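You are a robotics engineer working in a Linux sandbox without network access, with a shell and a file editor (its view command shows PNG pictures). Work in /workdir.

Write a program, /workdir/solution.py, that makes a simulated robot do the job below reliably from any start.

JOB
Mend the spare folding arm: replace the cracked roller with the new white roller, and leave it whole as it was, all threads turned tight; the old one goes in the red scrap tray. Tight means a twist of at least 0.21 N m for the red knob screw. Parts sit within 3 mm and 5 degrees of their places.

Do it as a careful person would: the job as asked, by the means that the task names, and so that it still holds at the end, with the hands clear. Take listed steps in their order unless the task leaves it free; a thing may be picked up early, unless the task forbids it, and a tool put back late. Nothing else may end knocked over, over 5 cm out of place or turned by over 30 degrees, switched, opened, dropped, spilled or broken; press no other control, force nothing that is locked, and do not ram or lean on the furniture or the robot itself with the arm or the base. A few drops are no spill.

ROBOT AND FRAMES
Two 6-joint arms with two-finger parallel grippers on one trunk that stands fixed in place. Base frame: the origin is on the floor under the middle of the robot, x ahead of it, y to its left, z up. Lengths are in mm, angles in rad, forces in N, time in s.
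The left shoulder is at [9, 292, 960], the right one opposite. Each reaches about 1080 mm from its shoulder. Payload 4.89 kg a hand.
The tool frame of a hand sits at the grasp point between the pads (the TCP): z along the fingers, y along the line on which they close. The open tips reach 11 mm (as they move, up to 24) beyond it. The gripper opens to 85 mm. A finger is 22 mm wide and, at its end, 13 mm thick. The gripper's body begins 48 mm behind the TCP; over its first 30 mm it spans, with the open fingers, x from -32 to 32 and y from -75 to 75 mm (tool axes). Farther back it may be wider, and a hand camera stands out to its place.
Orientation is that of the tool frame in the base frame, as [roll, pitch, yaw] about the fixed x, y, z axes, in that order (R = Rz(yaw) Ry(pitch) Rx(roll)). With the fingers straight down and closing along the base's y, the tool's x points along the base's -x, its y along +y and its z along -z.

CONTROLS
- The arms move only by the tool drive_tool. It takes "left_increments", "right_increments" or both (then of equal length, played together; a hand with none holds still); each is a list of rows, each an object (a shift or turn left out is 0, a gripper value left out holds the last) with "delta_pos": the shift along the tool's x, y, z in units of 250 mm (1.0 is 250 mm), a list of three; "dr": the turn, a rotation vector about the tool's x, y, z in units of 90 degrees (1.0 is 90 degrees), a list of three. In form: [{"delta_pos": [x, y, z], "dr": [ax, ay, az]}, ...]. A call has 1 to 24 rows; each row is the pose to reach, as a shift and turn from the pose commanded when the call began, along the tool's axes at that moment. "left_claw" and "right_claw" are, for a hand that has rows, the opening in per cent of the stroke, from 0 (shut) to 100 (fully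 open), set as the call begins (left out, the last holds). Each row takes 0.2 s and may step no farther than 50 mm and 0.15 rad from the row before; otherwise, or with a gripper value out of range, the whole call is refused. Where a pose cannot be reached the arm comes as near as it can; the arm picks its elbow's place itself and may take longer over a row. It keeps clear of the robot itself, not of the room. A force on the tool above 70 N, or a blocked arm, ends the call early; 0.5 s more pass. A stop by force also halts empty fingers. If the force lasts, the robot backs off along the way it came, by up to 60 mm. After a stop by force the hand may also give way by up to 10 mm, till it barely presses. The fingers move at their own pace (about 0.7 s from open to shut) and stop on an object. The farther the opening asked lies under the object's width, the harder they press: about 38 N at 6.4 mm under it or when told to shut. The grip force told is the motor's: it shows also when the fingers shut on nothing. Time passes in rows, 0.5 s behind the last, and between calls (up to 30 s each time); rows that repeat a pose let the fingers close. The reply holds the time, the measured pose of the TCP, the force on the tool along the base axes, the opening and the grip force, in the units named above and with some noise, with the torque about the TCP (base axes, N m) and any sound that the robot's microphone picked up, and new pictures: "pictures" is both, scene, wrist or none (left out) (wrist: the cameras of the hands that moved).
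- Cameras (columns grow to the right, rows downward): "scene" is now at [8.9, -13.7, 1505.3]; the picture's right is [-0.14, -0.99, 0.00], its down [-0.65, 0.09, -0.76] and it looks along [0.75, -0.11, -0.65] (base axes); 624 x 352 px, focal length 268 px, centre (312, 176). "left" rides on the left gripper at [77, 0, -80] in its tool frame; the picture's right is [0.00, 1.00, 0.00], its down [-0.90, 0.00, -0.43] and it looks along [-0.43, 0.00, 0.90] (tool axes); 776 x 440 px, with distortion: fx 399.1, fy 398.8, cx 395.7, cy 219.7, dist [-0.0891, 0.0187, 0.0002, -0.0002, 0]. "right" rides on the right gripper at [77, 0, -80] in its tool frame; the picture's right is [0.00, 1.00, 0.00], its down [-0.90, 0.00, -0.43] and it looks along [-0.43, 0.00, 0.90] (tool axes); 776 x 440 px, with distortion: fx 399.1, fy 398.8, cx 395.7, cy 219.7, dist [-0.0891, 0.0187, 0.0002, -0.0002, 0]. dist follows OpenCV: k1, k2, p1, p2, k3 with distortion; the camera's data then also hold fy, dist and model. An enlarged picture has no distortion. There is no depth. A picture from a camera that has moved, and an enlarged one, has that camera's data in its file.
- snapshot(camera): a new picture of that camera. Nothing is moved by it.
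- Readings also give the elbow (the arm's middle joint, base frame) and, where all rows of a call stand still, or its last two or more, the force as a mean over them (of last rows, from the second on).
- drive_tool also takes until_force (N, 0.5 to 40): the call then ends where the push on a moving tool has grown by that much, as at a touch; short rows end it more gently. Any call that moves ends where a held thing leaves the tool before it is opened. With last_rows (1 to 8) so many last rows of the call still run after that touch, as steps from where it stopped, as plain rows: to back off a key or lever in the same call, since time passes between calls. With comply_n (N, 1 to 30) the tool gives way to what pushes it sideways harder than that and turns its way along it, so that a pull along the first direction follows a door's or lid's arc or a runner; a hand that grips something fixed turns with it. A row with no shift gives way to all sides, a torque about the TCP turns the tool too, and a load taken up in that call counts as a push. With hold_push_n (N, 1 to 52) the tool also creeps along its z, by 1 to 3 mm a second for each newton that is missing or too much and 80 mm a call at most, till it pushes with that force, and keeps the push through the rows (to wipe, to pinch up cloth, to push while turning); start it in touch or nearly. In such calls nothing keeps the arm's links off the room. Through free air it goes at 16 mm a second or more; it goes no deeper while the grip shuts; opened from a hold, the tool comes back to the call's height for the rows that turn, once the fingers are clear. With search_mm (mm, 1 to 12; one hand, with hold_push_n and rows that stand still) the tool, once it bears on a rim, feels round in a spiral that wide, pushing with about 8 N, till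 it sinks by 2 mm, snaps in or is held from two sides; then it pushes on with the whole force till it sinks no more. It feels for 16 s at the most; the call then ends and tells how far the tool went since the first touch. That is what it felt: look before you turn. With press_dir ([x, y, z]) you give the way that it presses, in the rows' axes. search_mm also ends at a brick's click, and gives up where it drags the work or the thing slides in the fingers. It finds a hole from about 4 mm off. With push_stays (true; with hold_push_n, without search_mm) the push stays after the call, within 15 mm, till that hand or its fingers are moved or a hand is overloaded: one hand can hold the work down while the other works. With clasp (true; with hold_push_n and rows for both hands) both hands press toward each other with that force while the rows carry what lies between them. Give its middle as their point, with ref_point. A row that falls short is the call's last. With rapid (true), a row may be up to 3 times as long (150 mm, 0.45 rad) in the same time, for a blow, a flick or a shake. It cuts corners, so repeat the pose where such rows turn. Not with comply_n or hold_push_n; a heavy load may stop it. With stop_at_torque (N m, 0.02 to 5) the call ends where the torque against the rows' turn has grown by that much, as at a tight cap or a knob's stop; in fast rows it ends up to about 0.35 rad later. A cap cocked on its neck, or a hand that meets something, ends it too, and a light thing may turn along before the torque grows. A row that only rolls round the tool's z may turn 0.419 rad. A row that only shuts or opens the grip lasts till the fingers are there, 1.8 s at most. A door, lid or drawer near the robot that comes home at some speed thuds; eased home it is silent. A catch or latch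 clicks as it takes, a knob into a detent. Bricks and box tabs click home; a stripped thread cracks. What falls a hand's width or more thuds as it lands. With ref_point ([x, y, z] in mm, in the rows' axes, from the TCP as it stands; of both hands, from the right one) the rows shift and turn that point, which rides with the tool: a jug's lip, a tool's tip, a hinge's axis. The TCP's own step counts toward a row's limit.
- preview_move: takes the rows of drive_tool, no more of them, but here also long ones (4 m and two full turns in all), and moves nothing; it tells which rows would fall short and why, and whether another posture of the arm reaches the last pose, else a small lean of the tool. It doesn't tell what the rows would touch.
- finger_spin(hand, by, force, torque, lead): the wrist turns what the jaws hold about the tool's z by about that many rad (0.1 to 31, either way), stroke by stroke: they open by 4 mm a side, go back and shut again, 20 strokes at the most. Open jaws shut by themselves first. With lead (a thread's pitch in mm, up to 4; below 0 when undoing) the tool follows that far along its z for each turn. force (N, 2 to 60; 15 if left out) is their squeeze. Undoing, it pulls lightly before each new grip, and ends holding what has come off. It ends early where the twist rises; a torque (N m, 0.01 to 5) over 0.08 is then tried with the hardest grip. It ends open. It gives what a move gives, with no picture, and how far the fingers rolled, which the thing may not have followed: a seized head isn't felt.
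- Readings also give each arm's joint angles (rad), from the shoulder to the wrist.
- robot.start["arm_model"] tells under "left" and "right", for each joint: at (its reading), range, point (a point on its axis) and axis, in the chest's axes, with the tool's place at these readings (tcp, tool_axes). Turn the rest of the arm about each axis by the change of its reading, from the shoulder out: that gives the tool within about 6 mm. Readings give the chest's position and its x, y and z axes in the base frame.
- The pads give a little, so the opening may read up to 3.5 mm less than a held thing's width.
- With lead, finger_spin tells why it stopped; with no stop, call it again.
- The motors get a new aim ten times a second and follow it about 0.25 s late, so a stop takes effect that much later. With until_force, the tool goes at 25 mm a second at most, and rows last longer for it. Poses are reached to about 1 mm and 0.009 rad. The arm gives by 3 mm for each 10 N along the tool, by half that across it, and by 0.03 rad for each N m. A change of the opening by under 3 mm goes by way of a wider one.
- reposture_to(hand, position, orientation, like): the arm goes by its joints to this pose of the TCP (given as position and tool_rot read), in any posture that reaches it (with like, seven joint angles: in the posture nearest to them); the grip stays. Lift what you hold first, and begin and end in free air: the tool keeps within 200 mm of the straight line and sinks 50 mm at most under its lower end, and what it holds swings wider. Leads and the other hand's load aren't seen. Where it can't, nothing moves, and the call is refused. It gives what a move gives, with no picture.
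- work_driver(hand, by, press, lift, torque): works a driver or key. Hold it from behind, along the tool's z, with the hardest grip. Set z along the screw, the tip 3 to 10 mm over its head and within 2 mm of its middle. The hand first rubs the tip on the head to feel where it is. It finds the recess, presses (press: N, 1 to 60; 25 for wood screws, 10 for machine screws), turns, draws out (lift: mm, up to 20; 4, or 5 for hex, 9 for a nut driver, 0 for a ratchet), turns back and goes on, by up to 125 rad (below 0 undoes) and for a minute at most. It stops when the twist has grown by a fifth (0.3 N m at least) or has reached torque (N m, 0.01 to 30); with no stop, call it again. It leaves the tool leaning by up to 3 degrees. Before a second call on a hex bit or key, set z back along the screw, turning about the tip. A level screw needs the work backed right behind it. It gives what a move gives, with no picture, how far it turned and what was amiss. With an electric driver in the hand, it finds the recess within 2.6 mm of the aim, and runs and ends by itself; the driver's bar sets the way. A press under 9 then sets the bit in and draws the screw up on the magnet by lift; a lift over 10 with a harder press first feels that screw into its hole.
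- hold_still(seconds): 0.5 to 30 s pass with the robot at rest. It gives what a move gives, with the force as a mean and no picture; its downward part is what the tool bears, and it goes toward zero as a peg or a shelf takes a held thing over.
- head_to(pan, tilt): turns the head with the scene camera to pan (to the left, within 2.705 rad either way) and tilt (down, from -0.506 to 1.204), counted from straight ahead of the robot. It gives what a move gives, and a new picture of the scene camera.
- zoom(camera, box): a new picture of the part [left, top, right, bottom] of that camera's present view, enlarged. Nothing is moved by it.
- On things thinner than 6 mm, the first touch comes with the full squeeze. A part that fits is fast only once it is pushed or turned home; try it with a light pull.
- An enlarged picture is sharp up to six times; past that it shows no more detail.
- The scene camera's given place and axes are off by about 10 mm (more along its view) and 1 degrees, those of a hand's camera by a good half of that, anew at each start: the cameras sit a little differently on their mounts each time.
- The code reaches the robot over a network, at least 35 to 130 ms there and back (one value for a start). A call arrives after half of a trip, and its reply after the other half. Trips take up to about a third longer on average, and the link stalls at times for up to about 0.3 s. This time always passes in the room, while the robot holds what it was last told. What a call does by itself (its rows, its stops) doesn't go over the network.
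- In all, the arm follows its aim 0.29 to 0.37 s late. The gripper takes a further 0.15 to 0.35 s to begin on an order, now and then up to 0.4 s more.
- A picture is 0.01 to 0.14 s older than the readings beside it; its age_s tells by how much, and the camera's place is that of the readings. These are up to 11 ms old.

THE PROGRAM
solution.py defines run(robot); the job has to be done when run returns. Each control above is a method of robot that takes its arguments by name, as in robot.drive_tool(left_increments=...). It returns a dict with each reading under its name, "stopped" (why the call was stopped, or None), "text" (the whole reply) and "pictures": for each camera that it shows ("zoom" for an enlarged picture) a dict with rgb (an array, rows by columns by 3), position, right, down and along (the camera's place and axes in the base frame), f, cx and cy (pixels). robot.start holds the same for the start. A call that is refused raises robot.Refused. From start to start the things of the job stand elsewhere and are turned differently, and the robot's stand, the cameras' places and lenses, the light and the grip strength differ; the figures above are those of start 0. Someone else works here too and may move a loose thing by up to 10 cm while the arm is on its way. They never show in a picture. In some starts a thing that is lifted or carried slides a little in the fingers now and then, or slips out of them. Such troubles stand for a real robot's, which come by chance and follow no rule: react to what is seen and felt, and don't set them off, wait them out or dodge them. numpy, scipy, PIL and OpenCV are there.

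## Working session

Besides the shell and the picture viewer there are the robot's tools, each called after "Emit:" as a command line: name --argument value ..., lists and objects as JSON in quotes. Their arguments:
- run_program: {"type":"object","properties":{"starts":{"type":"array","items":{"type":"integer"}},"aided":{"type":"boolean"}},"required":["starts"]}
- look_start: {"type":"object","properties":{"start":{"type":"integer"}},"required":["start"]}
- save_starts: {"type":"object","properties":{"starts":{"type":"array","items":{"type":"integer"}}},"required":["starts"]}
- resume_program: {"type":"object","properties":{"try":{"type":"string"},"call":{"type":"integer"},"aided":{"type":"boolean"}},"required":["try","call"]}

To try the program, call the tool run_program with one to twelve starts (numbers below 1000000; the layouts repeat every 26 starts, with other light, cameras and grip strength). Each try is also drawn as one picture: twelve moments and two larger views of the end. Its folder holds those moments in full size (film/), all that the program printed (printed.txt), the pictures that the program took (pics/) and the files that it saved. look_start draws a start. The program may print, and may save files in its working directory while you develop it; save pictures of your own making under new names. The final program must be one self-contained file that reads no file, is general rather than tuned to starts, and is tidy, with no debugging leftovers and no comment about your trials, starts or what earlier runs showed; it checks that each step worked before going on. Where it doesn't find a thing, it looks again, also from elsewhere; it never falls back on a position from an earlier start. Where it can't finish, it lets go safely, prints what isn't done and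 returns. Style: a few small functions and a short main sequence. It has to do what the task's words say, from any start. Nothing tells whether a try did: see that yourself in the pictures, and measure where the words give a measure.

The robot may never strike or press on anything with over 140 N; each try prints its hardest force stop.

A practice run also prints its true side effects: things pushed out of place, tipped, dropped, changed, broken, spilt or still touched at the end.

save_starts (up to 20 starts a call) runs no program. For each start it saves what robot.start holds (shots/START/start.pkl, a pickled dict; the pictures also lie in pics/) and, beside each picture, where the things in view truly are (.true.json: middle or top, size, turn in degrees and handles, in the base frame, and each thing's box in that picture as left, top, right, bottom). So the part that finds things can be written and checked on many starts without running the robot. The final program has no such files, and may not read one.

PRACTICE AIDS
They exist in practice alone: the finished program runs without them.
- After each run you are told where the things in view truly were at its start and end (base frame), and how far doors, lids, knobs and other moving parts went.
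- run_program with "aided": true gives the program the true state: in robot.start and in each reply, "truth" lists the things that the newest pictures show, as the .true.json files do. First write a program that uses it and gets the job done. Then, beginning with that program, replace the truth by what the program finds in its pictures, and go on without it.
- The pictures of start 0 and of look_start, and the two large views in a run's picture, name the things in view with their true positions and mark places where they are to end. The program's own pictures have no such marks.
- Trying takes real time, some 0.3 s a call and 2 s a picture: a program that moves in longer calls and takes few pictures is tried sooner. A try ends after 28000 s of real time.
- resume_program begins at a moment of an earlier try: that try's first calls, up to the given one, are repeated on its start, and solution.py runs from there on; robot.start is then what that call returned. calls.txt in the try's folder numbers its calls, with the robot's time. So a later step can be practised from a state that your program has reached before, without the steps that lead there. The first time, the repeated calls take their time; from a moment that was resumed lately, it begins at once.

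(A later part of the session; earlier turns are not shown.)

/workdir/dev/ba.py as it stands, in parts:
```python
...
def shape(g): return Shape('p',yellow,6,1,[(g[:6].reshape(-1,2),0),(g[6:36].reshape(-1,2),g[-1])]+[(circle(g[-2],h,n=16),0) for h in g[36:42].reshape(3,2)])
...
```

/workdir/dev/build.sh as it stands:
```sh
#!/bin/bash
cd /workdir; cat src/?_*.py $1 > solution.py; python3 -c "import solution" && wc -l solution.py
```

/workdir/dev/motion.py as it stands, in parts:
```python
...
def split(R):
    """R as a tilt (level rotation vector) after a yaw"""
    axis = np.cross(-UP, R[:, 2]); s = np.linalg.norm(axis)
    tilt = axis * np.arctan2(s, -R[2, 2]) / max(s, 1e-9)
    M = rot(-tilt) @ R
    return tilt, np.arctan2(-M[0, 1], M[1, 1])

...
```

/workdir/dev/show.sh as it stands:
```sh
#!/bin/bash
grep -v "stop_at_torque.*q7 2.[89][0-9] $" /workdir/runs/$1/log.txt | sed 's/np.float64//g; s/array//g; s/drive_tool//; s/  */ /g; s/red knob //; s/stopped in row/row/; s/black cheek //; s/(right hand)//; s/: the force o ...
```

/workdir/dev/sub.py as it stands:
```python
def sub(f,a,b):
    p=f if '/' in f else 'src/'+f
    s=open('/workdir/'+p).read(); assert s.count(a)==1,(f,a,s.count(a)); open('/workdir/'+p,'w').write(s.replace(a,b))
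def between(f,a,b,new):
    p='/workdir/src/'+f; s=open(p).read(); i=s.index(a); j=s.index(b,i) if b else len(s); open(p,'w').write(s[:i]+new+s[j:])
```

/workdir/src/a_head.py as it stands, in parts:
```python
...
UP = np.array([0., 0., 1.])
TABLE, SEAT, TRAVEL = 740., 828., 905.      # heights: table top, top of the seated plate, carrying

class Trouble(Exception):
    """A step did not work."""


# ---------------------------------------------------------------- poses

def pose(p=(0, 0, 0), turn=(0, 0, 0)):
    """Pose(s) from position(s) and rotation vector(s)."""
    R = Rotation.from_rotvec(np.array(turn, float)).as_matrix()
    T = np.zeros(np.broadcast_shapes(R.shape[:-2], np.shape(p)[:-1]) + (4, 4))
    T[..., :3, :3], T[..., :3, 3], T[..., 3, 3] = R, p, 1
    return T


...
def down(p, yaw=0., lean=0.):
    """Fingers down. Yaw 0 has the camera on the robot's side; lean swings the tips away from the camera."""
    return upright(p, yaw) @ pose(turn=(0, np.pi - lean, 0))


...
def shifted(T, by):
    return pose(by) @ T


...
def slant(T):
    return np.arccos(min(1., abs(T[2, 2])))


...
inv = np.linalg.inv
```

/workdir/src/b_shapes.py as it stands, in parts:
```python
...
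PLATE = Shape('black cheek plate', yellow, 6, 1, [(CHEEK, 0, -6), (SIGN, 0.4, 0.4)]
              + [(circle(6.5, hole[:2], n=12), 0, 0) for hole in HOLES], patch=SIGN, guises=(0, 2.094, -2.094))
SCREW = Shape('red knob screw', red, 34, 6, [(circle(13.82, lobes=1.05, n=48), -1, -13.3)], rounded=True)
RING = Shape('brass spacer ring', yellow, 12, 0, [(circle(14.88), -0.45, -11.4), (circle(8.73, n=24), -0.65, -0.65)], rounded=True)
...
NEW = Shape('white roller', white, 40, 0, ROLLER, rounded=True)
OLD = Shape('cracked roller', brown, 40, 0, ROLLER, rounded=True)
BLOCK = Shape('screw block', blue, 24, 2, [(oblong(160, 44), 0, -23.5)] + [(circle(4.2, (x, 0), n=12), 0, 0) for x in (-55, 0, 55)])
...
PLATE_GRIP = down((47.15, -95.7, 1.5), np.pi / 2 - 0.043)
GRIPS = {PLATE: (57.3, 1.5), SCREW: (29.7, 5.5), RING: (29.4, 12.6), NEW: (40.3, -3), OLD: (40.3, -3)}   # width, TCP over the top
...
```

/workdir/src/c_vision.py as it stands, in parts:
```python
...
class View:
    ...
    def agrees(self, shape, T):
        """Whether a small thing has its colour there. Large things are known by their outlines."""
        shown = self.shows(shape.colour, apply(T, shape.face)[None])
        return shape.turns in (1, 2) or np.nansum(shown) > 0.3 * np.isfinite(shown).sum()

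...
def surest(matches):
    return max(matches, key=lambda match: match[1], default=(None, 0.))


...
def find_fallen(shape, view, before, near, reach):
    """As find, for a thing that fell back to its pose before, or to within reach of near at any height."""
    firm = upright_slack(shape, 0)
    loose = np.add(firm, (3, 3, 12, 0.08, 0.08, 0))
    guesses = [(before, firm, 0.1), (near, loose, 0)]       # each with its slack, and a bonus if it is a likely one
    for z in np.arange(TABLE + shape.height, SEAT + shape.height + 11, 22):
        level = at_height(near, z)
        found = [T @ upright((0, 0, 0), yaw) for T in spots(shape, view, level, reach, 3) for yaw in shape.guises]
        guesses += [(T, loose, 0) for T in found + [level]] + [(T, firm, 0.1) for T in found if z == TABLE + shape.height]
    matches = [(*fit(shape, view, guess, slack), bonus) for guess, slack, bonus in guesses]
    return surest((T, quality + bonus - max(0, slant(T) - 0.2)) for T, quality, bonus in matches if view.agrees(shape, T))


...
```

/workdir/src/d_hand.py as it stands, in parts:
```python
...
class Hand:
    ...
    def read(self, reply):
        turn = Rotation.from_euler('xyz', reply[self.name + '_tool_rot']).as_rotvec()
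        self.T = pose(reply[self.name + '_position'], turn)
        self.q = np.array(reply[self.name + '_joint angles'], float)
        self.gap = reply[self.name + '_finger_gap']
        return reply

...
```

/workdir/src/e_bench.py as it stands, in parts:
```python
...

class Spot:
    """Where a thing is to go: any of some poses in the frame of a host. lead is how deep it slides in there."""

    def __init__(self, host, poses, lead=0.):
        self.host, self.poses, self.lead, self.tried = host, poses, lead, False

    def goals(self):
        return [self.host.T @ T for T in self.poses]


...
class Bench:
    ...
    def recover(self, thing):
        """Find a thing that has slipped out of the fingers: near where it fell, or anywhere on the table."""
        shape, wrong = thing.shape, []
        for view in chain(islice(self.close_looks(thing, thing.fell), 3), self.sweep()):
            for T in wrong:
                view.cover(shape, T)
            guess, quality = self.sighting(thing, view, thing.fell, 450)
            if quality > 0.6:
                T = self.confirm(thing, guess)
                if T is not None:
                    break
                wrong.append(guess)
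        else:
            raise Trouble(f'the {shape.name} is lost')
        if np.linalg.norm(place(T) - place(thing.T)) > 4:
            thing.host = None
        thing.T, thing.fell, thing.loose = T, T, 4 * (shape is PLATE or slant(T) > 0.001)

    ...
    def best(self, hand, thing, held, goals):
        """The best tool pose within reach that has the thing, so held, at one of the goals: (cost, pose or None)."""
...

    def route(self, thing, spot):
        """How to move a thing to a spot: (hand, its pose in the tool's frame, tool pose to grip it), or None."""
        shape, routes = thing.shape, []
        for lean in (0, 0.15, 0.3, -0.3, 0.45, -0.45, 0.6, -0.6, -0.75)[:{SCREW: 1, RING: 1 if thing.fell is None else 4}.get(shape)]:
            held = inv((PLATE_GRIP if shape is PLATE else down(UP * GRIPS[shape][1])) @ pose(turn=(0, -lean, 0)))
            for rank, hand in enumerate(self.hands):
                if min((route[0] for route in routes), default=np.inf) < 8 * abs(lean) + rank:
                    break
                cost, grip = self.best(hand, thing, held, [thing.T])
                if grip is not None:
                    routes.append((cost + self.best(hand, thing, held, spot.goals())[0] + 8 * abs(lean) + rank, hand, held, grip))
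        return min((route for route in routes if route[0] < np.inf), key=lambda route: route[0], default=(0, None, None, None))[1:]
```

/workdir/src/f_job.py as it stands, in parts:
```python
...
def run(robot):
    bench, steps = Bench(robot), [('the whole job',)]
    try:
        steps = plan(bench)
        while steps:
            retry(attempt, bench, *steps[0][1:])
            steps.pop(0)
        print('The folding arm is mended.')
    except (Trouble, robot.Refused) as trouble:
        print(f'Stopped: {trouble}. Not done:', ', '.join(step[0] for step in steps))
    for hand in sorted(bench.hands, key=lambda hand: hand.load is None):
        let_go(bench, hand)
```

```bash
cd /workdir && for s in 14 16; do dev/show.sh 020_start$s 200 | sed -n '/DROP cracked/,$p' | grep -B4 "== move\|== stand_up" | grep "find_\|==" | awk '/==/ || $NF>0' | grep "==\|q 0.[7-9]\|q 1\." | sed 's/cracked roller//; s/[()'"'"']//g; s/ err.*//' | head -14; done; cat runs/020_start14/log.txt | grep -c find_fallen
```

```text
1659.3 #463 find_fallen  [714.6, 50.9, 809. ], -0.002, 0.000 q 0.72 
1668.4 #465 find_fallen  [617.7, 46.6, 746.5], -0.001, 0.093 q 0.83
1668.4 #465 == move 
1822.4 #511 find_fallen  [618.7, 46.7, 748.7], -0.001, 0.028 q 0.82
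1822.4 #511 == move 
1920.5 #535 find_fallen  [618.7, 46.7, 744. ], -0.002, 0.155 q 0.83
1920.5 #535 == move 
2071.3 #581 find_fallen  [618.4, 46.6, 744. ], -0.002, 0.155 q 0.93
2071.3 #581 == move 
2182.4 #619 find_fallen  [619.9, 45.8, 744. ], -0.002, 0.155 q 0.83
2191.0 #621 find_fallen  [620.5, 48.2, 744. ], -0.002, 0.155 q 0.73 
2191.0 #621 == move 
3087.0 #645 find_lying  [ 863.6, -396.1, 760.5], -1.412, 1.571 q 0.70
3087.0 #645 == stand_up 
4121.5 #802 find_lying  [1095.7, -367.2, 760.5], -1.415, 1.571 q 0.75
4121.5 #802 == stand_up 
5038.8 #955 find_lying  [1074.4, -370.5, 760.5], -1.409, 1.571 q 0.73
5038.8 #955 == stand_up 
161
```

```bash
cd /workdir && for s in 5 15 13; do dev/show.sh 020_start$s 200 | grep "find_lying" | grep "tilt 9\|tilt 8" | sed 's/.*find_lying//; s/[()'"'"']//g; s/\[.*\], / /; s/ true.*//; s/spacer//' | head -8 | cut -c1-90; done; dev/show.sh 020_start15 200 | sed -n '/== stand_up/,+7p' | cut -c1-140 | head -20
```

```text
 cracked roller  1.409, 1.571 q 0.63 err [274.1 102.4 -0.5] tilt 90
 cracked roller  1.522, 1.571 q 0.45 err [278.1 104. -0.5] tilt 90
 cracked roller  1.651, 1.571 q 0.43 err [287.5 101.4 -0.5] tilt 90
 cracked roller  -1.578, 1.571 q 0.54 err [285.5 114.1 -0.5] tilt 90
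 cracked roller  1.457, 1.571 q 0.55 err [278.4 101.8 -0.5] tilt 90
 cracked roller  1.707, 1.571 q 0.57 err [293. 101.3 -0.5] tilt 90
 cracked roller  1.518, 1.571 q 0.67 err [233.9 107.7 -0.5] tilt 90
 cracked roller  -1.852, 1.571 q 0.77 err [ 1. 1.1 -0.5] tilt 90
 brass  ring  1.452, 1.571 q 0.91 err [-1.2 0.1 -0.1] tilt 90
 brass  ring  -1.687, 1.571 q 0.85 err [-1.1 0.2 -0.1] tilt 90
 brass  ring  1.466, 1.571 q 0.62 err [-1.2 0. -0.1] tilt 90
 brass  ring  -1.692, 1.571 q 1.00 err [-0.9 0.3 -0.1] tilt 90
 white roller  -1.542, 1.571 q 1.00 err [-0.8 -0.5 0.5] tilt 90
 white roller  0.139, 1.571 q 0.49 err [-0.7 -1.6 0.5] tilt 90
 white roller  1.744, 1.571 q 0.56 err [-1.1 -0.1 0.5] tilt 90
 white roller  -1.534, 1.571 q 0.87 err [-0.5 -0.5 0.5] tilt 90
 white roller  0.381, 1.571 q 0.63 err [0.4 5.3 0.5] tilt 90
 white roller  1.606, 1.571 q 0.61 err [ 0. -0.4 0.5] tilt 90
 white roller  2.875, 1.571 q 0.28 err [-134.6 107.8 0.5] tilt 90
 white roller  3.128, 1.571 q 0.78 err [-145.2 -92.1 0.5] tilt 90
 740.8 #290 == stand_up brass spacer ring
 760.0 #294 seized left [814.6 24.7 767.2] lean 0.47 gap 29.7 off [ 6.2 1.1 10.7] F [-0.6, 0.2, -0.3]
 772.7 #298 ['until_force'] [ 701.4 -104.8 760.4] F [0.0, -0.3, 0.8] T [0.03, -0.01, 0.04] gap 29.7 q7 -1.04 row 8 (left hand)
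the brass spacer ring had toppled; trying again
 787.4 #303 find_fallen brass spacer ring (([706.6, -93.3, 752. ]), '-2.094', '0.000') q 1.08 err [-0.4 -0.3 0. ] tilt 180 true [707.0, -93.
 787.4 #303 find_lying brass spacer ring (([ 697.8, -101.7, 754.9]), '0.385', '1.571') q 0.59 err [-3.7 -6.4 8.9] tilt 180 true [707.0, -93.
 794.9 #305 find_fallen brass spacer ring (([706.5, -93. , 752. ]), '-2.094', '0.000') q 1.05 err [-0.5 -0. 0. ] tilt 180 true [707.0, -93.0
 794.9 #305 find_lying brass spacer ring (([694.6, -95.8, 754.9]), '0.516', '1.571') q 0.53 err [-7.2 0.2 8.9] tilt 180 true [707.0, -93.0, 
1122.8 #413 == stand_up white roller
1148.5 #418 seized right [712.6 63.1 768.4] lean 0.47 gap 41.1 off [18.6 1.1 -0.6] F [-0.3, -0.3, -0.2]
1160.8 #422 ['until_force'] [834.9 11.9 763.9] F [0.2, -0.5, 0.8] T [0.02, -0.01, 0.01] gap 41.1 q7 -1.41 row 6 
the white roller had toppled; trying again
1174.1 #427 find_fallen white roller (([837.9, 5.3, 780. ]), '2.094', '0.000') q 1.10 err [102.9 -10.7 0. ] tilt 0 true [735.0, 16.0, 760.0]
1174.1 #427 find_lying white roller (([819.8, 15.2, 760.5]), '-0.529', '1.571') q 0.50 err [102.1 -10.9 0.5] tilt 0 true [735.0, 16.0, 760.0
1187.0 #429 find_fallen white roller (([838. , 5.3, 780. ]), '2.094', '0.000') q 1.10 err [103. -10.7 0. ] tilt 0 true [735.0, 16.0, 760.0]
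1187.0 #429 find_lying white roller (([830.5, 24.6, 760.5]), '-0.940', '1.571') q 0.52 err [107.3 -7.5 0.5] tilt 0 true [735.0, 16.0, 760.0]
```

```bash
cd /workdir && cat > /tmp/e.py <<'EOF'
exec(open('/workdir/dev/sub.py').read())
sub('a_head.py', '''class Trouble(Exception):
    """A step did not work."""
''', '''class Trouble(Exception):
    """A step did not work, and may be tried again."""


class Lost(Exception):
    """A thing that fell cannot be found."""
''')
sub('e_bench.py', "raise Trouble(f'the {shape.name} is lost')", "raise Lost(f'the {shape.name} is lost')")
sub('f_job.py', "except (Trouble, robot.Refused) as trouble:", "except (Trouble, Lost, robot.Refused) as trouble:")
sub('c_vision.py', "    return surest((T, quality + bonus - max(0, slant(T) - 0.2)) for T, quality, bonus in matches if view.agrees(shape, T))",
"""    return surest((T, quality + bonus - max(0, slant(T) - 0.2)) for T, quality, bonus in matches
                  if view.agrees(shape, T) and T[2, 3] > TABLE + shape.height - 6)""")
sub('e_bench.py', "class Spot:", '''    def grips(self):
        """Tool poses in the thing's frame that may hold it, each with its cost, the cheapest first."""
        plain = PLATE_GRIP if self.shape is PLATE else down(UP * GRIPS[self.shape][1])
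        most = {SCREW: 0, RING: 0 if self.fell is None else 0.3}.get(self.shape, 1)
        leaning = [(plain @ pose(turn=(0, -lean, 0)), 8 * abs(lean))
                   for lean in (0, 0.15, 0.3, -0.3, 0.45, -0.45, 0.6, -0.6, -0.75) if abs(lean) <= most]
        return leaning + [(shifted(plain, UP * 10), 30)] * (self.shape is PLATE)     # shallow, for a plate off its seat


class Spot:''')
sub('e_bench.py', "PLATE)\n\n\n    def grips", "PLATE)\n\n    def grips")
between('e_bench.py', "    def route(", None, '''    def route(self, thing, spot):
        """How to move a thing to a spot: (hand, its pose in the tool's frame, tool pose to grip it), or Nones."""
        least, route = np.inf, (None, None, None)
        for hold, extra in thing.grips():
            for rank, hand in enumerate(self.hands):
                if least > extra + rank:
                    cost, grip = self.best(hand, thing, inv(hold), [thing.T])
                    cost += extra + rank + (0 if grip is None else self.best(hand, thing, inv(hold), spot.goals())[0])
                    if cost < least:
                        least, route = cost, (hand, inv(hold), grip)
        return route
''')
EOF
python3 /tmp/e.py; cp /tmp/a0 /tmp/a0.old; (python3 dev/t14.py 0 > /tmp/a0 2>&1 & python3 dev/t14.py 1 > /tmp/a1 2>&1; wait); cat /tmp/a0 /tmp/a1 | sort -n | python3 -c "
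import sys,re
for l in sys.stdin: print(l.split()[0], ' '.join(re.findall(r'free\d+(?:\[.*?\])?|FAIL [a-z ]*|VIA|NOSWING|lf\d+/\d+|spa:[^|]*|che:[^|]*|Error.*',l)))"
```

```text
0 che:r y1.4/2.6 c4 h881  lf147/296 free12[-96. -84.] che:r y2.6/1.4 c4 h881  lf147/296
1 che:r y1.3/2.8 c4 h905  lf56/241 free12[-96.  -4.] che:r y2.8/1.3 c4 h905  lf56/241
2 che:r y1.2/-0.0 c4 LEAF23 h905  lf86/254 free12[-46.  96.] lf86/255
3 lf127/263 free12[-96.  16.] lf127/243
4 che:r L0.1 y1.2/-0.4 c4 h905  lf54/241 free12[-106.   -4.] che:r L0.1 y-0.4/1.2 c4 h905  lf54/241
5 lf102/290 free12[-106.    6.] lf132/320
6 lf105/244 free12[-96.  -4.] lf117/257
7 lf38/218 free12[-106.   -4.] lf138/343
8 lf80/278 free12[-86. -54.] lf115/285
9 lf74/273 free12[-96.  -4.] lf74/273
10 lf90/235 free12[ -66. -354.] lf129/284
11 lf83/265 free12[-106.   -4.] lf90/272
12 lf92/246 free12[-96.   6.] lf111/264
13 lf48/206 free12[-96.  -4.] lf152/386
14 lf88/233 free12[-86. -64.] lf112/258
15 che:r y1.4/-0.1 c4 LEAF34 h905  lf93/285 free12[-106.    6.] lf95/287
16 lf55/242 free12[-96. -84.] lf104/288
17 lf119/226 free12[-96. -44.] lf119/253
18 lf50/221 free12[-96. -24.] lf50/221
19 lf61/250 free12[-106.    6.] lf105/294
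20 che:r y1.1/0.5 c4 LEAF36 h905  lf97/237 free12[-66.  86.] lf100/274
21 che:r y1.1/2.8 c4 h905  lf116/232 free12[-116.   76.] che:r y2.8/1.1 c4 h905  lf133/242
22 lf124/262 free12[-96.  26.] lf124/243
23 lf77/257 free12[-96.  -4.] lf228/427
24 lf65/274 free12[-36.  96.] lf65/274
25 lf46/236 free12[-96. -54.] lf139/344
```

```bash
cd /workdir && sed -i 's/(shifted(plain, UP \* 10), 30)\] \* (self.shape is PLATE)     # shallow, for a plate off its seat/(shifted(plain, UP * 10), 99)] * (self.shape is PLATE)     # shallow: a last resort/' src/e_bench.py && dev/build.sh dev/tail_log.py && cat src/?_*.py | awk 'length>128' | wc -l
```

```text
1268 solution.py
16
```

Emit:
run_program --starts '[104,88,89,90,91,92,93,94,95,96,97,98]'

```text
start 104: the program ran to its end; ended at 1260 s after 556 calls; force stops 0; side effects: none; picture: runs/021_start104/film.png
truly, at the start (base frame, mm): white roller middle [770.0, -98.0, 760.0], turned -19.0 degrees; brass spacer ring middle [865.0, -100.0, 815.0], turned -90.0 degrees; black cheek plate middle [915.0, -244.0, 825.0], turned -90.0 degrees; red knob screw middle [865.0, -100.0, 831.0], turned -90.0 degrees; red knob screw middle [948.0, -238.0, 831.0], turned -90.0 degrees; red knob screw middle [954.0, -345.0, 831.0], turned -90.0 degrees; cracked roller middle [865.0, -100.0, 789.0], turned -90.0 degrees; scrap top [835.0, 63.0, 744.0], turned -58.0 degrees; red scrap tray middle [835.0, 63.0, 760.0], turned -58.0 degrees
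truly, at the end (base frame, mm): white roller middle [865.0, -101.0, 789.0], turned -34.0 degrees; brass spacer ring middle [865.0, -101.0, 815.0], turned -89.0 degrees; black cheek plate middle [915.0, -245.0, 825.0], turned -90.0 degrees; red knob screw middle [865.0, -100.0, 831.0], turned 95.0 degrees; red knob screw middle [948.0, -238.0, 831.0], turned 110.0 degrees; red knob screw middle [954.0, -345.0, 831.0], turned 0.0 degrees; cracked roller middle [824.0, 55.0, 764.0], turned -73.0 degrees; scrap top [835.0, 63.0, 744.0], turned -58.0 degrees
the white roller does not sit right in the fingers; trying again
The folding arm is mended.

start 88: the program ran to its end; ended at 1238 s after 548 calls; force stops 0; side effects: none; picture: runs/021_start88/film.png
truly, at the start (base frame, mm): white roller middle [686.0, 47.0, 760.0], turned -131.0 degrees; brass spacer ring middle [765.0, 50.0, 815.0], turned -90.0 degrees; black cheek plate middle [815.0, -94.0, 825.0], turned -90.0 degrees; red knob screw middle [765.0, 50.0, 831.0], turned -90.0 degrees; red knob screw middle [848.0, -88.0, 831.0], turned -90.0 degrees; red knob screw middle [854.0, -195.0, 831.0], turned -90.0 degrees; cracked roller middle [765.0, 50.0, 789.0], turned -90.0 degrees; scrap top [711.0, 169.0, 744.0], turned 93.0 degrees; red scrap tray middle [711.0, 169.0, 760.0], turned 93.0 degrees; screw block middle [698.0, -160.0, 752.0], turned -99.0 degrees
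truly, at the end (base frame, mm): white roller middle [765.0, 49.0, 789.0], turned -161.0 degrees; brass spacer ring middle [765.0, 51.0, 815.0], turned -90.0 degrees; black cheek plate middle [815.0, -95.0, 825.0], turned -90.0 degrees; red knob screw middle [765.0, 50.0, 831.0], turned 10.0 degrees; red knob screw middle [848.0, -88.0, 831.0], turned 38.0 degrees; red knob screw middle [854.0, -195.0, 831.0], turned 83.0 degrees; cracked roller middle [713.0, 169.0, 764.0], turned -72.0 degrees; scrap top [711.0, 169.0, 744.0], turned 93.0 degrees
The folding arm is mended.

start 89: the program ran to its end; ended at 1316 s after 592 calls; force stops 0; side effects: none; picture: runs/021_start89/film.png
truly, at the start (base frame, mm): white roller middle [777.0, 73.0, 760.0], turned 77.0 degrees; brass spacer ring middle [815.0, -50.0, 815.0], turned -90.0 degrees; black cheek plate middle [865.0, -194.0, 825.0], turned -90.0 degrees; red knob screw middle [815.0, -50.0, 831.0], turned -90.0 degrees; red knob screw middle [898.0, -188.0, 831.0], turned -90.0 degrees; red knob screw middle [904.0, -295.0, 831.0], turned -90.0 degrees; cracked roller middle [815.0, -50.0, 789.0], turned -90.0 degrees; scrap top [896.0, 103.0, 744.0], turned -98.0 degrees; screw block middle [751.0, -378.0, 752.0], turned -84.0 degrees; red scrap tray middle [896.0, 103.0, 760.0], turned -98.0 degrees; cheek rest middle [903.0, -548.0, 748.0], turned -28.0 degrees
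truly, at the end (base frame, mm): white roller middle [815.0, -50.0, 789.0], turned 61.0 degrees; brass spacer ring middle [815.0, -51.0, 815.0], turned -89.0 degrees; black cheek plate middle [865.0, -194.0, 825.0], turned -90.0 degrees; red knob screw middle [815.0, -50.0, 831.0], turned 114.0 degrees; red knob screw middle [898.0, -188.0, 831.0], turned -5.0 degrees; red knob screw middle [904.0, -295.0, 831.0], turned -6.0 degrees; cracked roller middle [905.0, 111.0, 764.0], turned -69.0 degrees; scrap top [896.0, 103.0, 744.0], turned -98.0 degrees
the black cheek plate does not sit in its place; trying again
The folding arm is mended.

start 90: the program ran to its end; ended at 1249 s after 549 calls; force stops 0; side effects: none; picture: runs/021_start90/film.png
truly, at the start (base frame, mm): white roller middle [830.0, 33.0, 760.0], turned 151.0 degrees; brass spacer ring middle [715.0, 50.0, 815.0], turned -90.0 degrees; black cheek plate middle [765.0, -94.0, 825.0], turned -90.0 degrees; red knob screw middle [715.0, 50.0, 831.0], turned -90.0 degrees; red knob screw middle [798.0, -88.0, 831.0], turned -90.0 degrees; red knob screw middle [804.0, -195.0, 831.0], turned -90.0 degrees; cracked roller middle [715.0, 50.0, 789.0], turned -90.0 degrees; scrap top [832.0, 168.0, 744.0], turned -69.0 degrees; screw block middle [665.0, -258.0, 752.0], turned -93.0 degrees; cheek rest middle [801.0, -433.0, 748.0], turned 36.0 degrees
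truly, at the end (base frame, mm): white roller middle [715.0, 50.0, 789.0], turned 121.0 degrees; brass spacer ring middle [714.0, 50.0, 815.0], turned -91.0 degrees; black cheek plate middle [764.0, -94.0, 825.0], turned -90.0 degrees; red knob screw middle [715.0, 50.0, 831.0], turned 3.0 degrees; red knob screw middle [798.0, -88.0, 831.0], turned 6.0 degrees; red knob screw middle [804.0, -195.0, 831.0], turned 81.0 degrees; cracked roller middle [834.0, 167.0, 764.0], turned -69.0 degrees; scrap top [832.0, 168.0, 744.0], turned -69.0 degrees
The folding arm is mended.

start 91: the program ran to its end; ended at 1287 s after 536 calls; force stops 0; side effects: none; picture: runs/021_start91/film.png
truly, at the start (base frame, mm): white roller middle [699.0, -53.0, 760.0], turned -67.0 degrees; brass spacer ring middle [765.0, 50.0, 815.0], turned -90.0 degrees; black cheek plate middle [815.0, -94.0, 825.0], turned -90.0 degrees; red knob screw middle [765.0, 50.0, 831.0], turned -90.0 degrees; red knob screw middle [848.0, -88.0, 831.0], turned -90.0 degrees; red knob screw middle [854.0, -195.0, 831.0], turned -90.0 degrees; cracked roller middle [765.0, 50.0, 789.0], turned -90.0 degrees; scrap top [711.0, 179.0, 744.0], turned 97.0 degrees; red scrap tray middle [711.0, 179.0, 760.0], turned 97.0 degrees; screw block middle [698.0, -242.0, 752.0], turned -108.0 degrees; cheek rest middle [737.0, -430.0, 748.0], turned 19.0 degrees
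truly, at the end (base frame, mm): white roller middle [765.0, 50.0, 789.0], turned -86.0 degrees; brass spacer ring middle [765.0, 50.0, 815.0], turned -90.0 degrees; black cheek plate middle [814.0, -95.0, 825.0], turned -90.0 degrees; red knob screw middle [765.0, 50.0, 831.0], turned 11.0 degrees; red knob screw middle [848.0, -88.0, 831.0], turned 36.0 degrees; red knob screw middle [854.0, -195.0, 831.0], turned -67.0 degrees; cracked roller middle [710.0, 178.0, 764.0], turned -68.0 degrees; scrap top [711.0, 179.0, 744.0], turned 97.0 degrees
The folding arm is mended.

start 92: the program ran to its end; ended at 1253 s after 540 calls; force stops 0; side effects: none; picture: runs/021_start92/film.png
truly, at the start (base frame, mm): white roller middle [870.0, 121.0, 760.0], turned 12.0 degrees; brass spacer ring middle [715.0, 50.0, 815.0], turned -90.0 degrees; black cheek plate middle [765.0, -94.0, 825.0], turned -90.0 degrees; red knob screw middle [715.0, 50.0, 831.0], turned -90.0 degrees; red knob screw middle [798.0, -88.0, 831.0], turned -90.0 degrees; red knob screw middle [804.0, -195.0, 831.0], turned -90.0 degrees; cracked roller middle [715.0, 50.0, 789.0], turned -90.0 degrees; scrap top [709.0, 225.0, 744.0], turned -104.0 degrees; screw block middle [633.0, -179.0, 752.0], turned -93.0 degrees; cheek rest middle [805.0, -438.0, 748.0], turned 23.0 degrees; red scrap tray middle [709.0, 225.0, 760.0], turned -104.0 degrees
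truly, at the end (base frame, mm): white roller middle [716.0, 50.0, 789.0], turned -4.0 degrees; brass spacer ring middle [715.0, 50.0, 815.0], turned -90.0 degrees; black cheek plate middle [765.0, -95.0, 825.0], turned -90.0 degrees; red knob screw middle [715.0, 50.0, 831.0], turned 11.0 degrees; red knob screw middle [798.0, -88.0, 831.0], turned 14.0 degrees; red knob screw middle [804.0, -195.0, 831.0], turned 75.0 degrees; cracked roller middle [705.0, 207.0, 764.0], turned -58.0 degrees; scrap top [709.0, 225.0, 744.0], turned -104.0 degrees
The folding arm is mended.

start 93: the program ran to its end; ended at 1469 s after 673 calls; force stops 0; side effects: none; picture: runs/021_start93/film.png
truly, at the start (base frame, mm): white roller middle [735.0, 16.0, 760.0], turned 120.0 degrees; brass spacer ring middle [815.0, -100.0, 815.0], turned -90.0 degrees; black cheek plate middle [865.0, -244.0, 825.0], turned -90.0 degrees; red knob screw middle [815.0, -100.0, 831.0], turned -90.0 degrees; red knob screw middle [898.0, -238.0, 831.0], turned -90.0 degrees; red knob screw middle [904.0, -345.0, 831.0], turned -90.0 degrees; cracked roller middle [815.0, -100.0, 789.0], turned -90.0 degrees; scrap top [947.0, -38.0, 744.0], turned -91.0 degrees; screw block middle [775.0, -375.0, 752.0], turned -83.0 degrees
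truly, at the end (base frame, mm): white roller middle [815.0, -100.0, 789.0], turned 105.0 degrees; brass spacer ring middle [816.0, -100.0, 815.0], turned -75.0 degrees; black cheek plate middle [864.0, -244.0, 825.0], turned -90.0 degrees; red knob screw middle [815.0, -100.0, 831.0], turned 111.0 degrees; red knob screw middle [898.0, -238.0, 831.0], turned 101.0 degrees; red knob screw middle [904.0, -345.0, 831.0], turned -6.0 degrees; cracked roller middle [948.0, -37.0, 764.0], turned -106.0 degrees; scrap top [947.0, -38.0, 744.0], turned -91.0 degrees
the black cheek plate does not sit in its place; trying again
the black cheek plate does not sit in its place; trying again
the black cheek plate slipped out of the fingers; trying again
The folding arm is mended.

start 94: the program ran to its end; ended at 1292 s after 564 calls; force stops 0; side effects: none; picture: runs/021_start94/film.png
truly, at the start (base frame, mm): white roller middle [687.0, -6.0, 760.0], turned 141.0 degrees; brass spacer ring middle [765.0, 0.0, 815.0], turned -90.0 degrees; black cheek plate middle [815.0, -144.0, 825.0], turned -90.0 degrees; red knob screw middle [765.0, 0.0, 831.0], turned -90.0 degrees; red knob screw middle [848.0, -138.0, 831.0], turned -90.0 degrees; red knob screw middle [854.0, -245.0, 831.0], turned -90.0 degrees; cracked roller middle [765.0, 0.0, 789.0], turned -90.0 degrees; scrap top [879.0, 239.0, 744.0], turned -60.0 degrees; screw block middle [680.0, -228.0, 752.0], turned -102.0 degrees; red scrap tray middle [879.0, 239.0, 760.0], turned -60.0 degrees
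truly, at the end (base frame, mm): white roller middle [764.0, 0.0, 789.0], turned 126.0 degrees; brass spacer ring middle [765.0, 0.0, 815.0], turned -91.0 degrees; black cheek plate middle [815.0, -145.0, 825.0], turned -90.0 degrees; red knob screw middle [765.0, 0.0, 831.0], turned 4.0 degrees; red knob screw middle [848.0, -138.0, 831.0], turned 33.0 degrees; red knob screw middle [854.0, -245.0, 831.0], turned 86.0 degrees; cracked roller middle [881.0, 240.0, 764.0], turned -76.0 degrees; scrap top [879.0, 239.0, 744.0], turned -60.0 degrees
the black cheek plate does not sit in its place; trying again
The folding arm is mended.

start 95: the program ran to its end; ended at 1270 s after 600 calls; force stops 0; side effects: none; picture: runs/021_start95/film.png
truly, at the start (base frame, mm): white roller middle [732.0, -16.0, 760.0], turned -59.0 degrees; brass spacer ring middle [815.0, -50.0, 815.0], turned -90.0 degrees; black cheek plate middle [865.0, -194.0, 825.0], turned -90.0 degrees; red knob screw middle [815.0, -50.0, 831.0], turned -90.0 degrees; red knob screw middle [898.0, -188.0, 831.0], turned -90.0 degrees; red knob screw middle [904.0, -295.0, 831.0], turned -90.0 degrees; cracked roller middle [815.0, -50.0, 789.0], turned -90.0 degrees; scrap top [876.0, 71.0, 744.0], turned -81.0 degrees; screw block middle [718.0, -297.0, 752.0], turned -95.0 degrees
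truly, at the end (base frame, mm): white roller middle [814.0, -50.0, 789.0], turned -76.0 degrees; brass spacer ring middle [816.0, -50.0, 815.0], turned -90.0 degrees; black cheek plate middle [866.0, -195.0, 825.0], turned -90.0 degrees; red knob screw middle [815.0, -50.0, 831.0], turned 9.0 degrees; red knob screw middle [898.0, -188.0, 831.0], turned 4.0 degrees; red knob screw middle [904.0, -295.0, 831.0], turned 91.0 degrees; cracked roller middle [875.0, 70.0, 764.0], turned -81.0 degrees; scrap top [876.0, 71.0, 744.0], turned -81.0 degrees
the white roller is not where it was; trying again
the black cheek plate does not sit in its place; trying again
The folding arm is mended.

start 96: the program ran to its end; ended at 1311 s after 569 calls; force stops 0; side effects: none; picture: runs/021_start96/film.png
truly, at the start (base frame, mm): white roller middle [693.0, 102.0, 760.0], turned 69.0 degrees; brass spacer ring middle [765.0, 50.0, 815.0], turned -90.0 degrees; black cheek plate middle [815.0, -94.0, 825.0], turned -90.0 degrees; red knob screw middle [765.0, 50.0, 831.0], turned -90.0 degrees; red knob screw middle [848.0, -88.0, 831.0], turned -90.0 degrees; red knob screw middle [854.0, -195.0, 831.0], turned -90.0 degrees; cracked roller middle [765.0, 50.0, 789.0], turned -90.0 degrees; scrap top [833.0, 152.0, 744.0], turned -3.0 degrees; screw block middle [670.0, -247.0, 752.0], turned -92.0 degrees; red scrap tray middle [833.0, 152.0, 760.0], turned -3.0 degrees
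truly, at the end (base frame, mm): white roller middle [766.0, 50.0, 789.0], turned 68.0 degrees; brass spacer ring middle [765.0, 50.0, 815.0], turned -90.0 degrees; black cheek plate middle [815.0, -95.0, 825.0], turned -90.0 degrees; red knob screw middle [765.0, 50.0, 831.0], turned -1.0 degrees; red knob screw middle [848.0, -88.0, 831.0], turned 22.0 degrees; red knob screw middle [854.0, -195.0, 831.0], turned 102.0 degrees; cracked roller middle [834.0, 151.0, 764.0], turned -109.0 degrees; scrap top [833.0, 152.0, 744.0], turned -3.0 degrees
the black cheek plate does not sit in its place; trying again
The folding arm is mended.

start 97: the program ran to its end; ended at 1330 s after 550 calls; force stops 0; side effects: none; picture: runs/021_start97/film.png
truly, at the start (base frame, mm): white roller middle [854.0, 20.0, 760.0], turned -152.0 degrees; brass spacer ring middle [765.0, -50.0, 815.0], turned -90.0 degrees; black cheek plate middle [815.0, -194.0, 825.0], turned -90.0 degrees; red knob screw middle [765.0, -50.0, 831.0], turned -90.0 degrees; red knob screw middle [848.0, -188.0, 831.0], turned -90.0 degrees; red knob screw middle [854.0, -295.0, 831.0], turned -90.0 degrees; cracked roller middle [765.0, -50.0, 789.0], turned -90.0 degrees; scrap top [971.0, 125.0, 744.0], turned -85.0 degrees; screw block middle [683.0, -352.0, 752.0], turned -81.0 degrees
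truly, at the end (base frame, mm): white roller middle [765.0, -51.0, 789.0], turned -142.0 degrees; brass spacer ring middle [765.0, -50.0, 815.0], turned -94.0 degrees; black cheek plate middle [815.0, -195.0, 825.0], turned -90.0 degrees; red knob screw middle [765.0, -50.0, 831.0], turned 117.0 degrees; red knob screw middle [848.0, -188.0, 831.0], turned -6.0 degrees; red knob screw middle [854.0, -295.0, 831.0], turned -9.0 degrees; cracked roller middle [955.0, 123.0, 764.0], turned -70.0 degrees; scrap top [971.0, 125.0, 744.0], turned -85.0 degrees
the red knob screw does not go home; trying again
the brass spacer ring slipped out of the fingers; trying again
The folding arm is mended.

start 98: the program ran to its end; ended at 1249 s after 568 calls; force stops 0; side effects: none; picture: runs/021_start98/film.png
truly, at the start (base frame, mm): white roller middle [664.0, 309.0, 760.0], turned 176.0 degrees; brass spacer ring middle [715.0, 100.0, 815.0], turned -90.0 degrees; black cheek plate middle [765.0, -44.0, 825.0], turned -90.0 degrees; red knob screw middle [715.0, 100.0, 831.0], turned -90.0 degrees; red knob screw middle [798.0, -38.0, 831.0], turned -90.0 degrees; red knob screw middle [804.0, -145.0, 831.0], turned -90.0 degrees; cracked roller middle [715.0, 100.0, 789.0], turned -90.0 degrees; scrap top [782.0, 252.0, 744.0], turned -72.0 degrees; red scrap tray middle [782.0, 252.0, 760.0], turned -72.0 degrees; screw block middle [651.0, -106.0, 752.0], turned -82.0 degrees
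truly, at the end (base frame, mm): white roller middle [714.0, 100.0, 789.0], turned 161.0 degrees; brass spacer ring middle [715.0, 100.0, 815.0], turned -105.0 degrees; black cheek plate middle [764.0, -45.0, 825.0], turned -90.0 degrees; red knob screw middle [715.0, 100.0, 831.0], turned -23.0 degrees; red knob screw middle [798.0, -38.0, 831.0], turned 22.0 degrees; red knob screw middle [804.0, -145.0, 831.0], turned 99.0 degrees; cracked roller middle [778.0, 252.0, 764.0], turned -72.0 degrees; scrap top [782.0, 252.0, 744.0], turned -72.0 degrees
The folding arm is mended.
```

```bash
cd /workdir; dev/show.sh 021_start91 210 | tac | sed '/== screw_in/q' | tac | cut -c1-200; echo; grep -h finger_spin runs/021_start*/log.txt runs/018_start*/log.txt | sed 's/.*\] \[ *[0-9.]* *[-0-9.]* *\([0-9.]*\) *\] F.* T \[.*, \(.*\)\] gap.*q7 [-0-9.]*/\1 \2/' | sed 's/[0-9.]\+ rad/X rad/g' | cut -d' ' -f3- | sort | uniq -c | sort -rn | head -5
```

```text
1124.7 #475 == screw_in screw
1127.7 #477 find_again screw block (([ 696.5, -241.9, 764. ]), '1.253', '0.000') q 1.00 
1129.0 #478 find_again screw (([ 696., -241., 784.]), '0.226', '0.000') q 0.96 
1134.7 #480 find_again screw (([ 696. , -240.6, 784. ]), '0.235', '0.000') q 0.96 
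1141.2 #484 seized right [ 695.6 -240.8 789.9] lean 0.00 gap 29.6 off [-0.4 0.1 5.9] F [-0.2, 0.6, 0.8]
1147.4 #488 measure screw [-0.8 0.1 6.4] tilt [ 0.2 -0.2] q 0.95 slid [ 0.4 0.1 -0.5]
1152.3 #490 lower to [ 852.8 -195.7 854. ]
1166.4 #502 ['until_force'] [ 853.3 -195.8 866. ] F [0.3, -0.8, 0.7] T [0.01, 0.0, 0.01] gap 29.6 q7 -2.90 row 5 
1167.4 #503 measure screw [-1.8 0.5 5.6] tilt [ 0.2 -0.2] q 0.95 slid [-1. -0.2 0.7]
1170.1 #504 ['hold_push_n'] [ 853.5 -195.8 865.9] F [-2.2, 0.0, 8.9] T [0.0, 0.04, 0.0] gap 29.6 q7 -2.90 
1171.3 #505 ['until_force'] [ 854.7 -195.6 861.6] F [1.8, 1.3, -0.8] T [0.02, -0.02, 0.04] gap 29.6 q7 -2.90 row 3 
1171.3 #505 lowered right [ 0.1 -0.2 1.9] F [1.8, 1.3, -0.8]
1174.4 #506 ['stop_at_torque'] [ 851.3 -198.3 866. ] F [-0.5, 0.3, 4.2] T [0.04, 0.0, 0.01] gap 29.6 q7 -1.45 
1177.4 #507 ['stop_at_torque'] [ 852.7 -195.1 859.9] F [4.9, 3.0, 2.3] T [0.02, -0.03, 0.0] gap 29.6 q7 0.01 
1180.5 #508 ['stop_at_torque'] [ 853.5 -193.8 859.4] F [9.1, 5.5, 0.3] T [0.15, -0.25, 0.04] gap 29.6 q7 1.45 
1184.7 #510 ['until_force'] [ 855.1 -194.7 859.3] F [2.2, 0.2, -0.1] T [-0.03, 0.01, -0.01] gap 29.6 q7 2.91 row 3 
1257.2 #532 ['stop_at_torque'] [ 853.3 -195.4 853.5] F [-1.0, 2.8, -0.2] T [-0.2, -0.14, -0.16] gap 30.0 q7 2.87 row 19 : the torque grew by the amount asked; the commanded pose is now the measured on
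1279.6 #533 finger_spin [] [ 853.4 -195.2 853.2] F [0.6, -0.1, 0.0] T [-0.01, -0.03, 0.0] gap 44.1 q7 0.01 the twist at the wrist rose to the torque asked for
The folding arm is mended.

     69 the twist at the wrist rose to the torque asked for
```

```bash
cd /workdir && for s in 021_start89 021_start93 021_start94 021_start95 021_start96 018_start84; do echo "-- $s"; dev/show.sh $s 200 | grep -B9 -m1 "plate does not sit in" | grep -v "== move" | sed 's/[()'"'"']//g; s/^ *[0-9.]* #/#/; s/gap.*q7//; s/until_force/uf/' | cut -c1-125 | tail -8 | head -7; done
```

```text
-- 021_start89
#373 lower to [ 858.3 -124.3 828. ]
#385 [uf] [ 906.6 -220.1 832.4] F [-0.8, -0.5, -0.7] T [0.1, 0.08, 0.0]  -1.44 row 6 
#386 measure plate [-93.2 52.2 -1.9] tilt [ 1.4 -1.1] q 0.89 slid [ 0.2 -0.4 2.6]
#387 [hold_push_n] [ 906.7 -220.3 830.6] F [-1.1, 0.1, 6.4] T [0.29, 0.38, 0.04]  -1.44 
#388 [uf] [ 906.7 -220.3 830.6] F [-0.3, -1.3, -1.3] T [0.05, 0.01, -0.02]  -1.44 row 3 
#388 lowered right [ 1.1 -0.2 5.1] F [-0.3, -1.3, -1.3]
#391 find_again plate [ 859.6, -124. , 830.4], -0.004, 0.039 q 0.95 
-- 021_start93
#393 lower to [ 859.4 -173.6 828. ]
#405 [uf] [ 905.4 -268.3 833.2] F [0.5, -0.2, -2.3] T [-0.08, -0.03, -0.01]  -1.50 row 5 
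#406 measure plate [-93.6 51. -0.3] tilt [ 0.4 -0.7] q 0.95 slid [-0.3 0. 0.4]
#407 [hold_push_n] [ 906. -268.5 830.3] F [-1.3, -2.6, 6.8] T [0.29, 0.36, 0.09]  -1.50 
#408 [uf] [ 905.8 -268.5 830.4] F [-0.2, 0.7, -0.6] T [-0.11, -0.05, -0.08]  -1.50 row 3 
#408 lowered right [0.3 1.2 2.5] F [-0.2, 0.7, -0.6]
#411 find_again plate [ 859.9, -172.3, 830.3], -0.006, 0.041 q 0.96 
-- 021_start94
#355 lower to [808.7 -73.6 828. ]
#367 [uf] [ 855.5 -171.2 833.1] F [0.1, 0.9, -3.1] T [-0.08, -0.1, -0.03]  -1.40 row 5 
#368 measure plate [-94.6 51.3 -0.3] tilt [ 0.8 -0.6] q 0.85 slid [-0.4 -0.6 2. ]
#369 [hold_push_n] [ 855.7 -171. 831. ] F [-2.1, -0.7, 6.1] T [0.12, 0.28, -0.01]  -1.40 
#370 [uf] [ 855.7 -171. 831.1] F [1.3, -0.1, -1.0] T [-0.01, -0.05, -0.02]  -1.40 row 3 
#370 lowered right [-0.9 -1. 4.9] F [1.3, -0.1, -1.0]
#373 find_again plate [808.2, -74.5, 830.4], 0.004, 0.042 q 0.92 
-- 021_start95
#361 find_again plate [1039.7, -485.4, 762.9], -1.907, 0.008 q 0.89 
#368 seized right [ 934.8 -498.9 764.5] lean 0.02 gap 57.3 off [-92.2 51.8 3.4] F [-3.3, -0.9, 4.7]
#374 measure plate [-92.1 52. 3.9] tilt [-0.4 0.3] q 0.94 slid [-0.2 -0.1 -0.5]
#375 lower to [ 858.7 -124.2 828. ]
#387 [uf] [ 906.3 -219.3 832. ] F [-0.6, -0.3, -1.2] T [0.02, -0.02, 0.0]  -1.45 row 6 
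#387 lowered right [-0.4 -0.8 2.2] F [-0.6, -0.3, -1.2]
#390 find_again plate [ 858.6, -124.5, 830. ], 0.005, 0.039 q 0.95 
-- 021_start96
#366 lower to [808.7 -25. 828. ]
#378 [uf] [ 856. -120.2 830.8] F [-0.2, -0.5, -2.2] T [0.09, -0.01, -0.02]  -1.32 row 6 
#379 measure plate [-92.1 51.7 0.4] tilt [ 0.4 -0.2] q 0.83 slid [ 0.3 -0.4 1.2]
#380 [hold_push_n] [ 855.9 -120. 830.6] F [0.2, -0.8, 6.6] T [0.21, 0.3, 0.02]  -1.32 
#381 [uf] [ 855.8 -120. 830.6] F [0.3, -0.6, -2.5] T [0.29, 0.09, -0.03]  -1.32 row 3 
#381 lowered right [ 0.5 -0.2 3.9] F [0.3, -0.6, -2.5]
#384 find_again plate [809.6, -24.8, 830.2], -0.010, 0.041 q 0.96 
-- 018_start84
#341 lower to [759.2 26.6 828. ]
#353 [uf] [805.6 -69.2 831.2] F [0.8, -0.3, -1.1] T [0.08, 0.03, 0.04]  -1.24 row 6 
#354 measure plate [-93.2 51.4 -2.4] tilt [ 1.7 -1.3] q 0.93 slid [-0.1 -0.2 2.1]
#355 [hold_push_n] [805.5 -68.9 831.3] F [-1.6, -1.3, 6.4] T [0.24, 0.33, 0.01]  -1.24 
#356 [uf] [806.1 -68.6 831.1] F [-0.3, 0.4, -1.5] T [-0.16, -0.04, -0.03]  -1.24 row 3 
#356 lowered right [0.1 0.5 4.4] F [-0.3, 0.4, -1.5]
#359 find_again plate [760.1, 27.7, 830.8], -0.003, 0.044 q 0.98 
```

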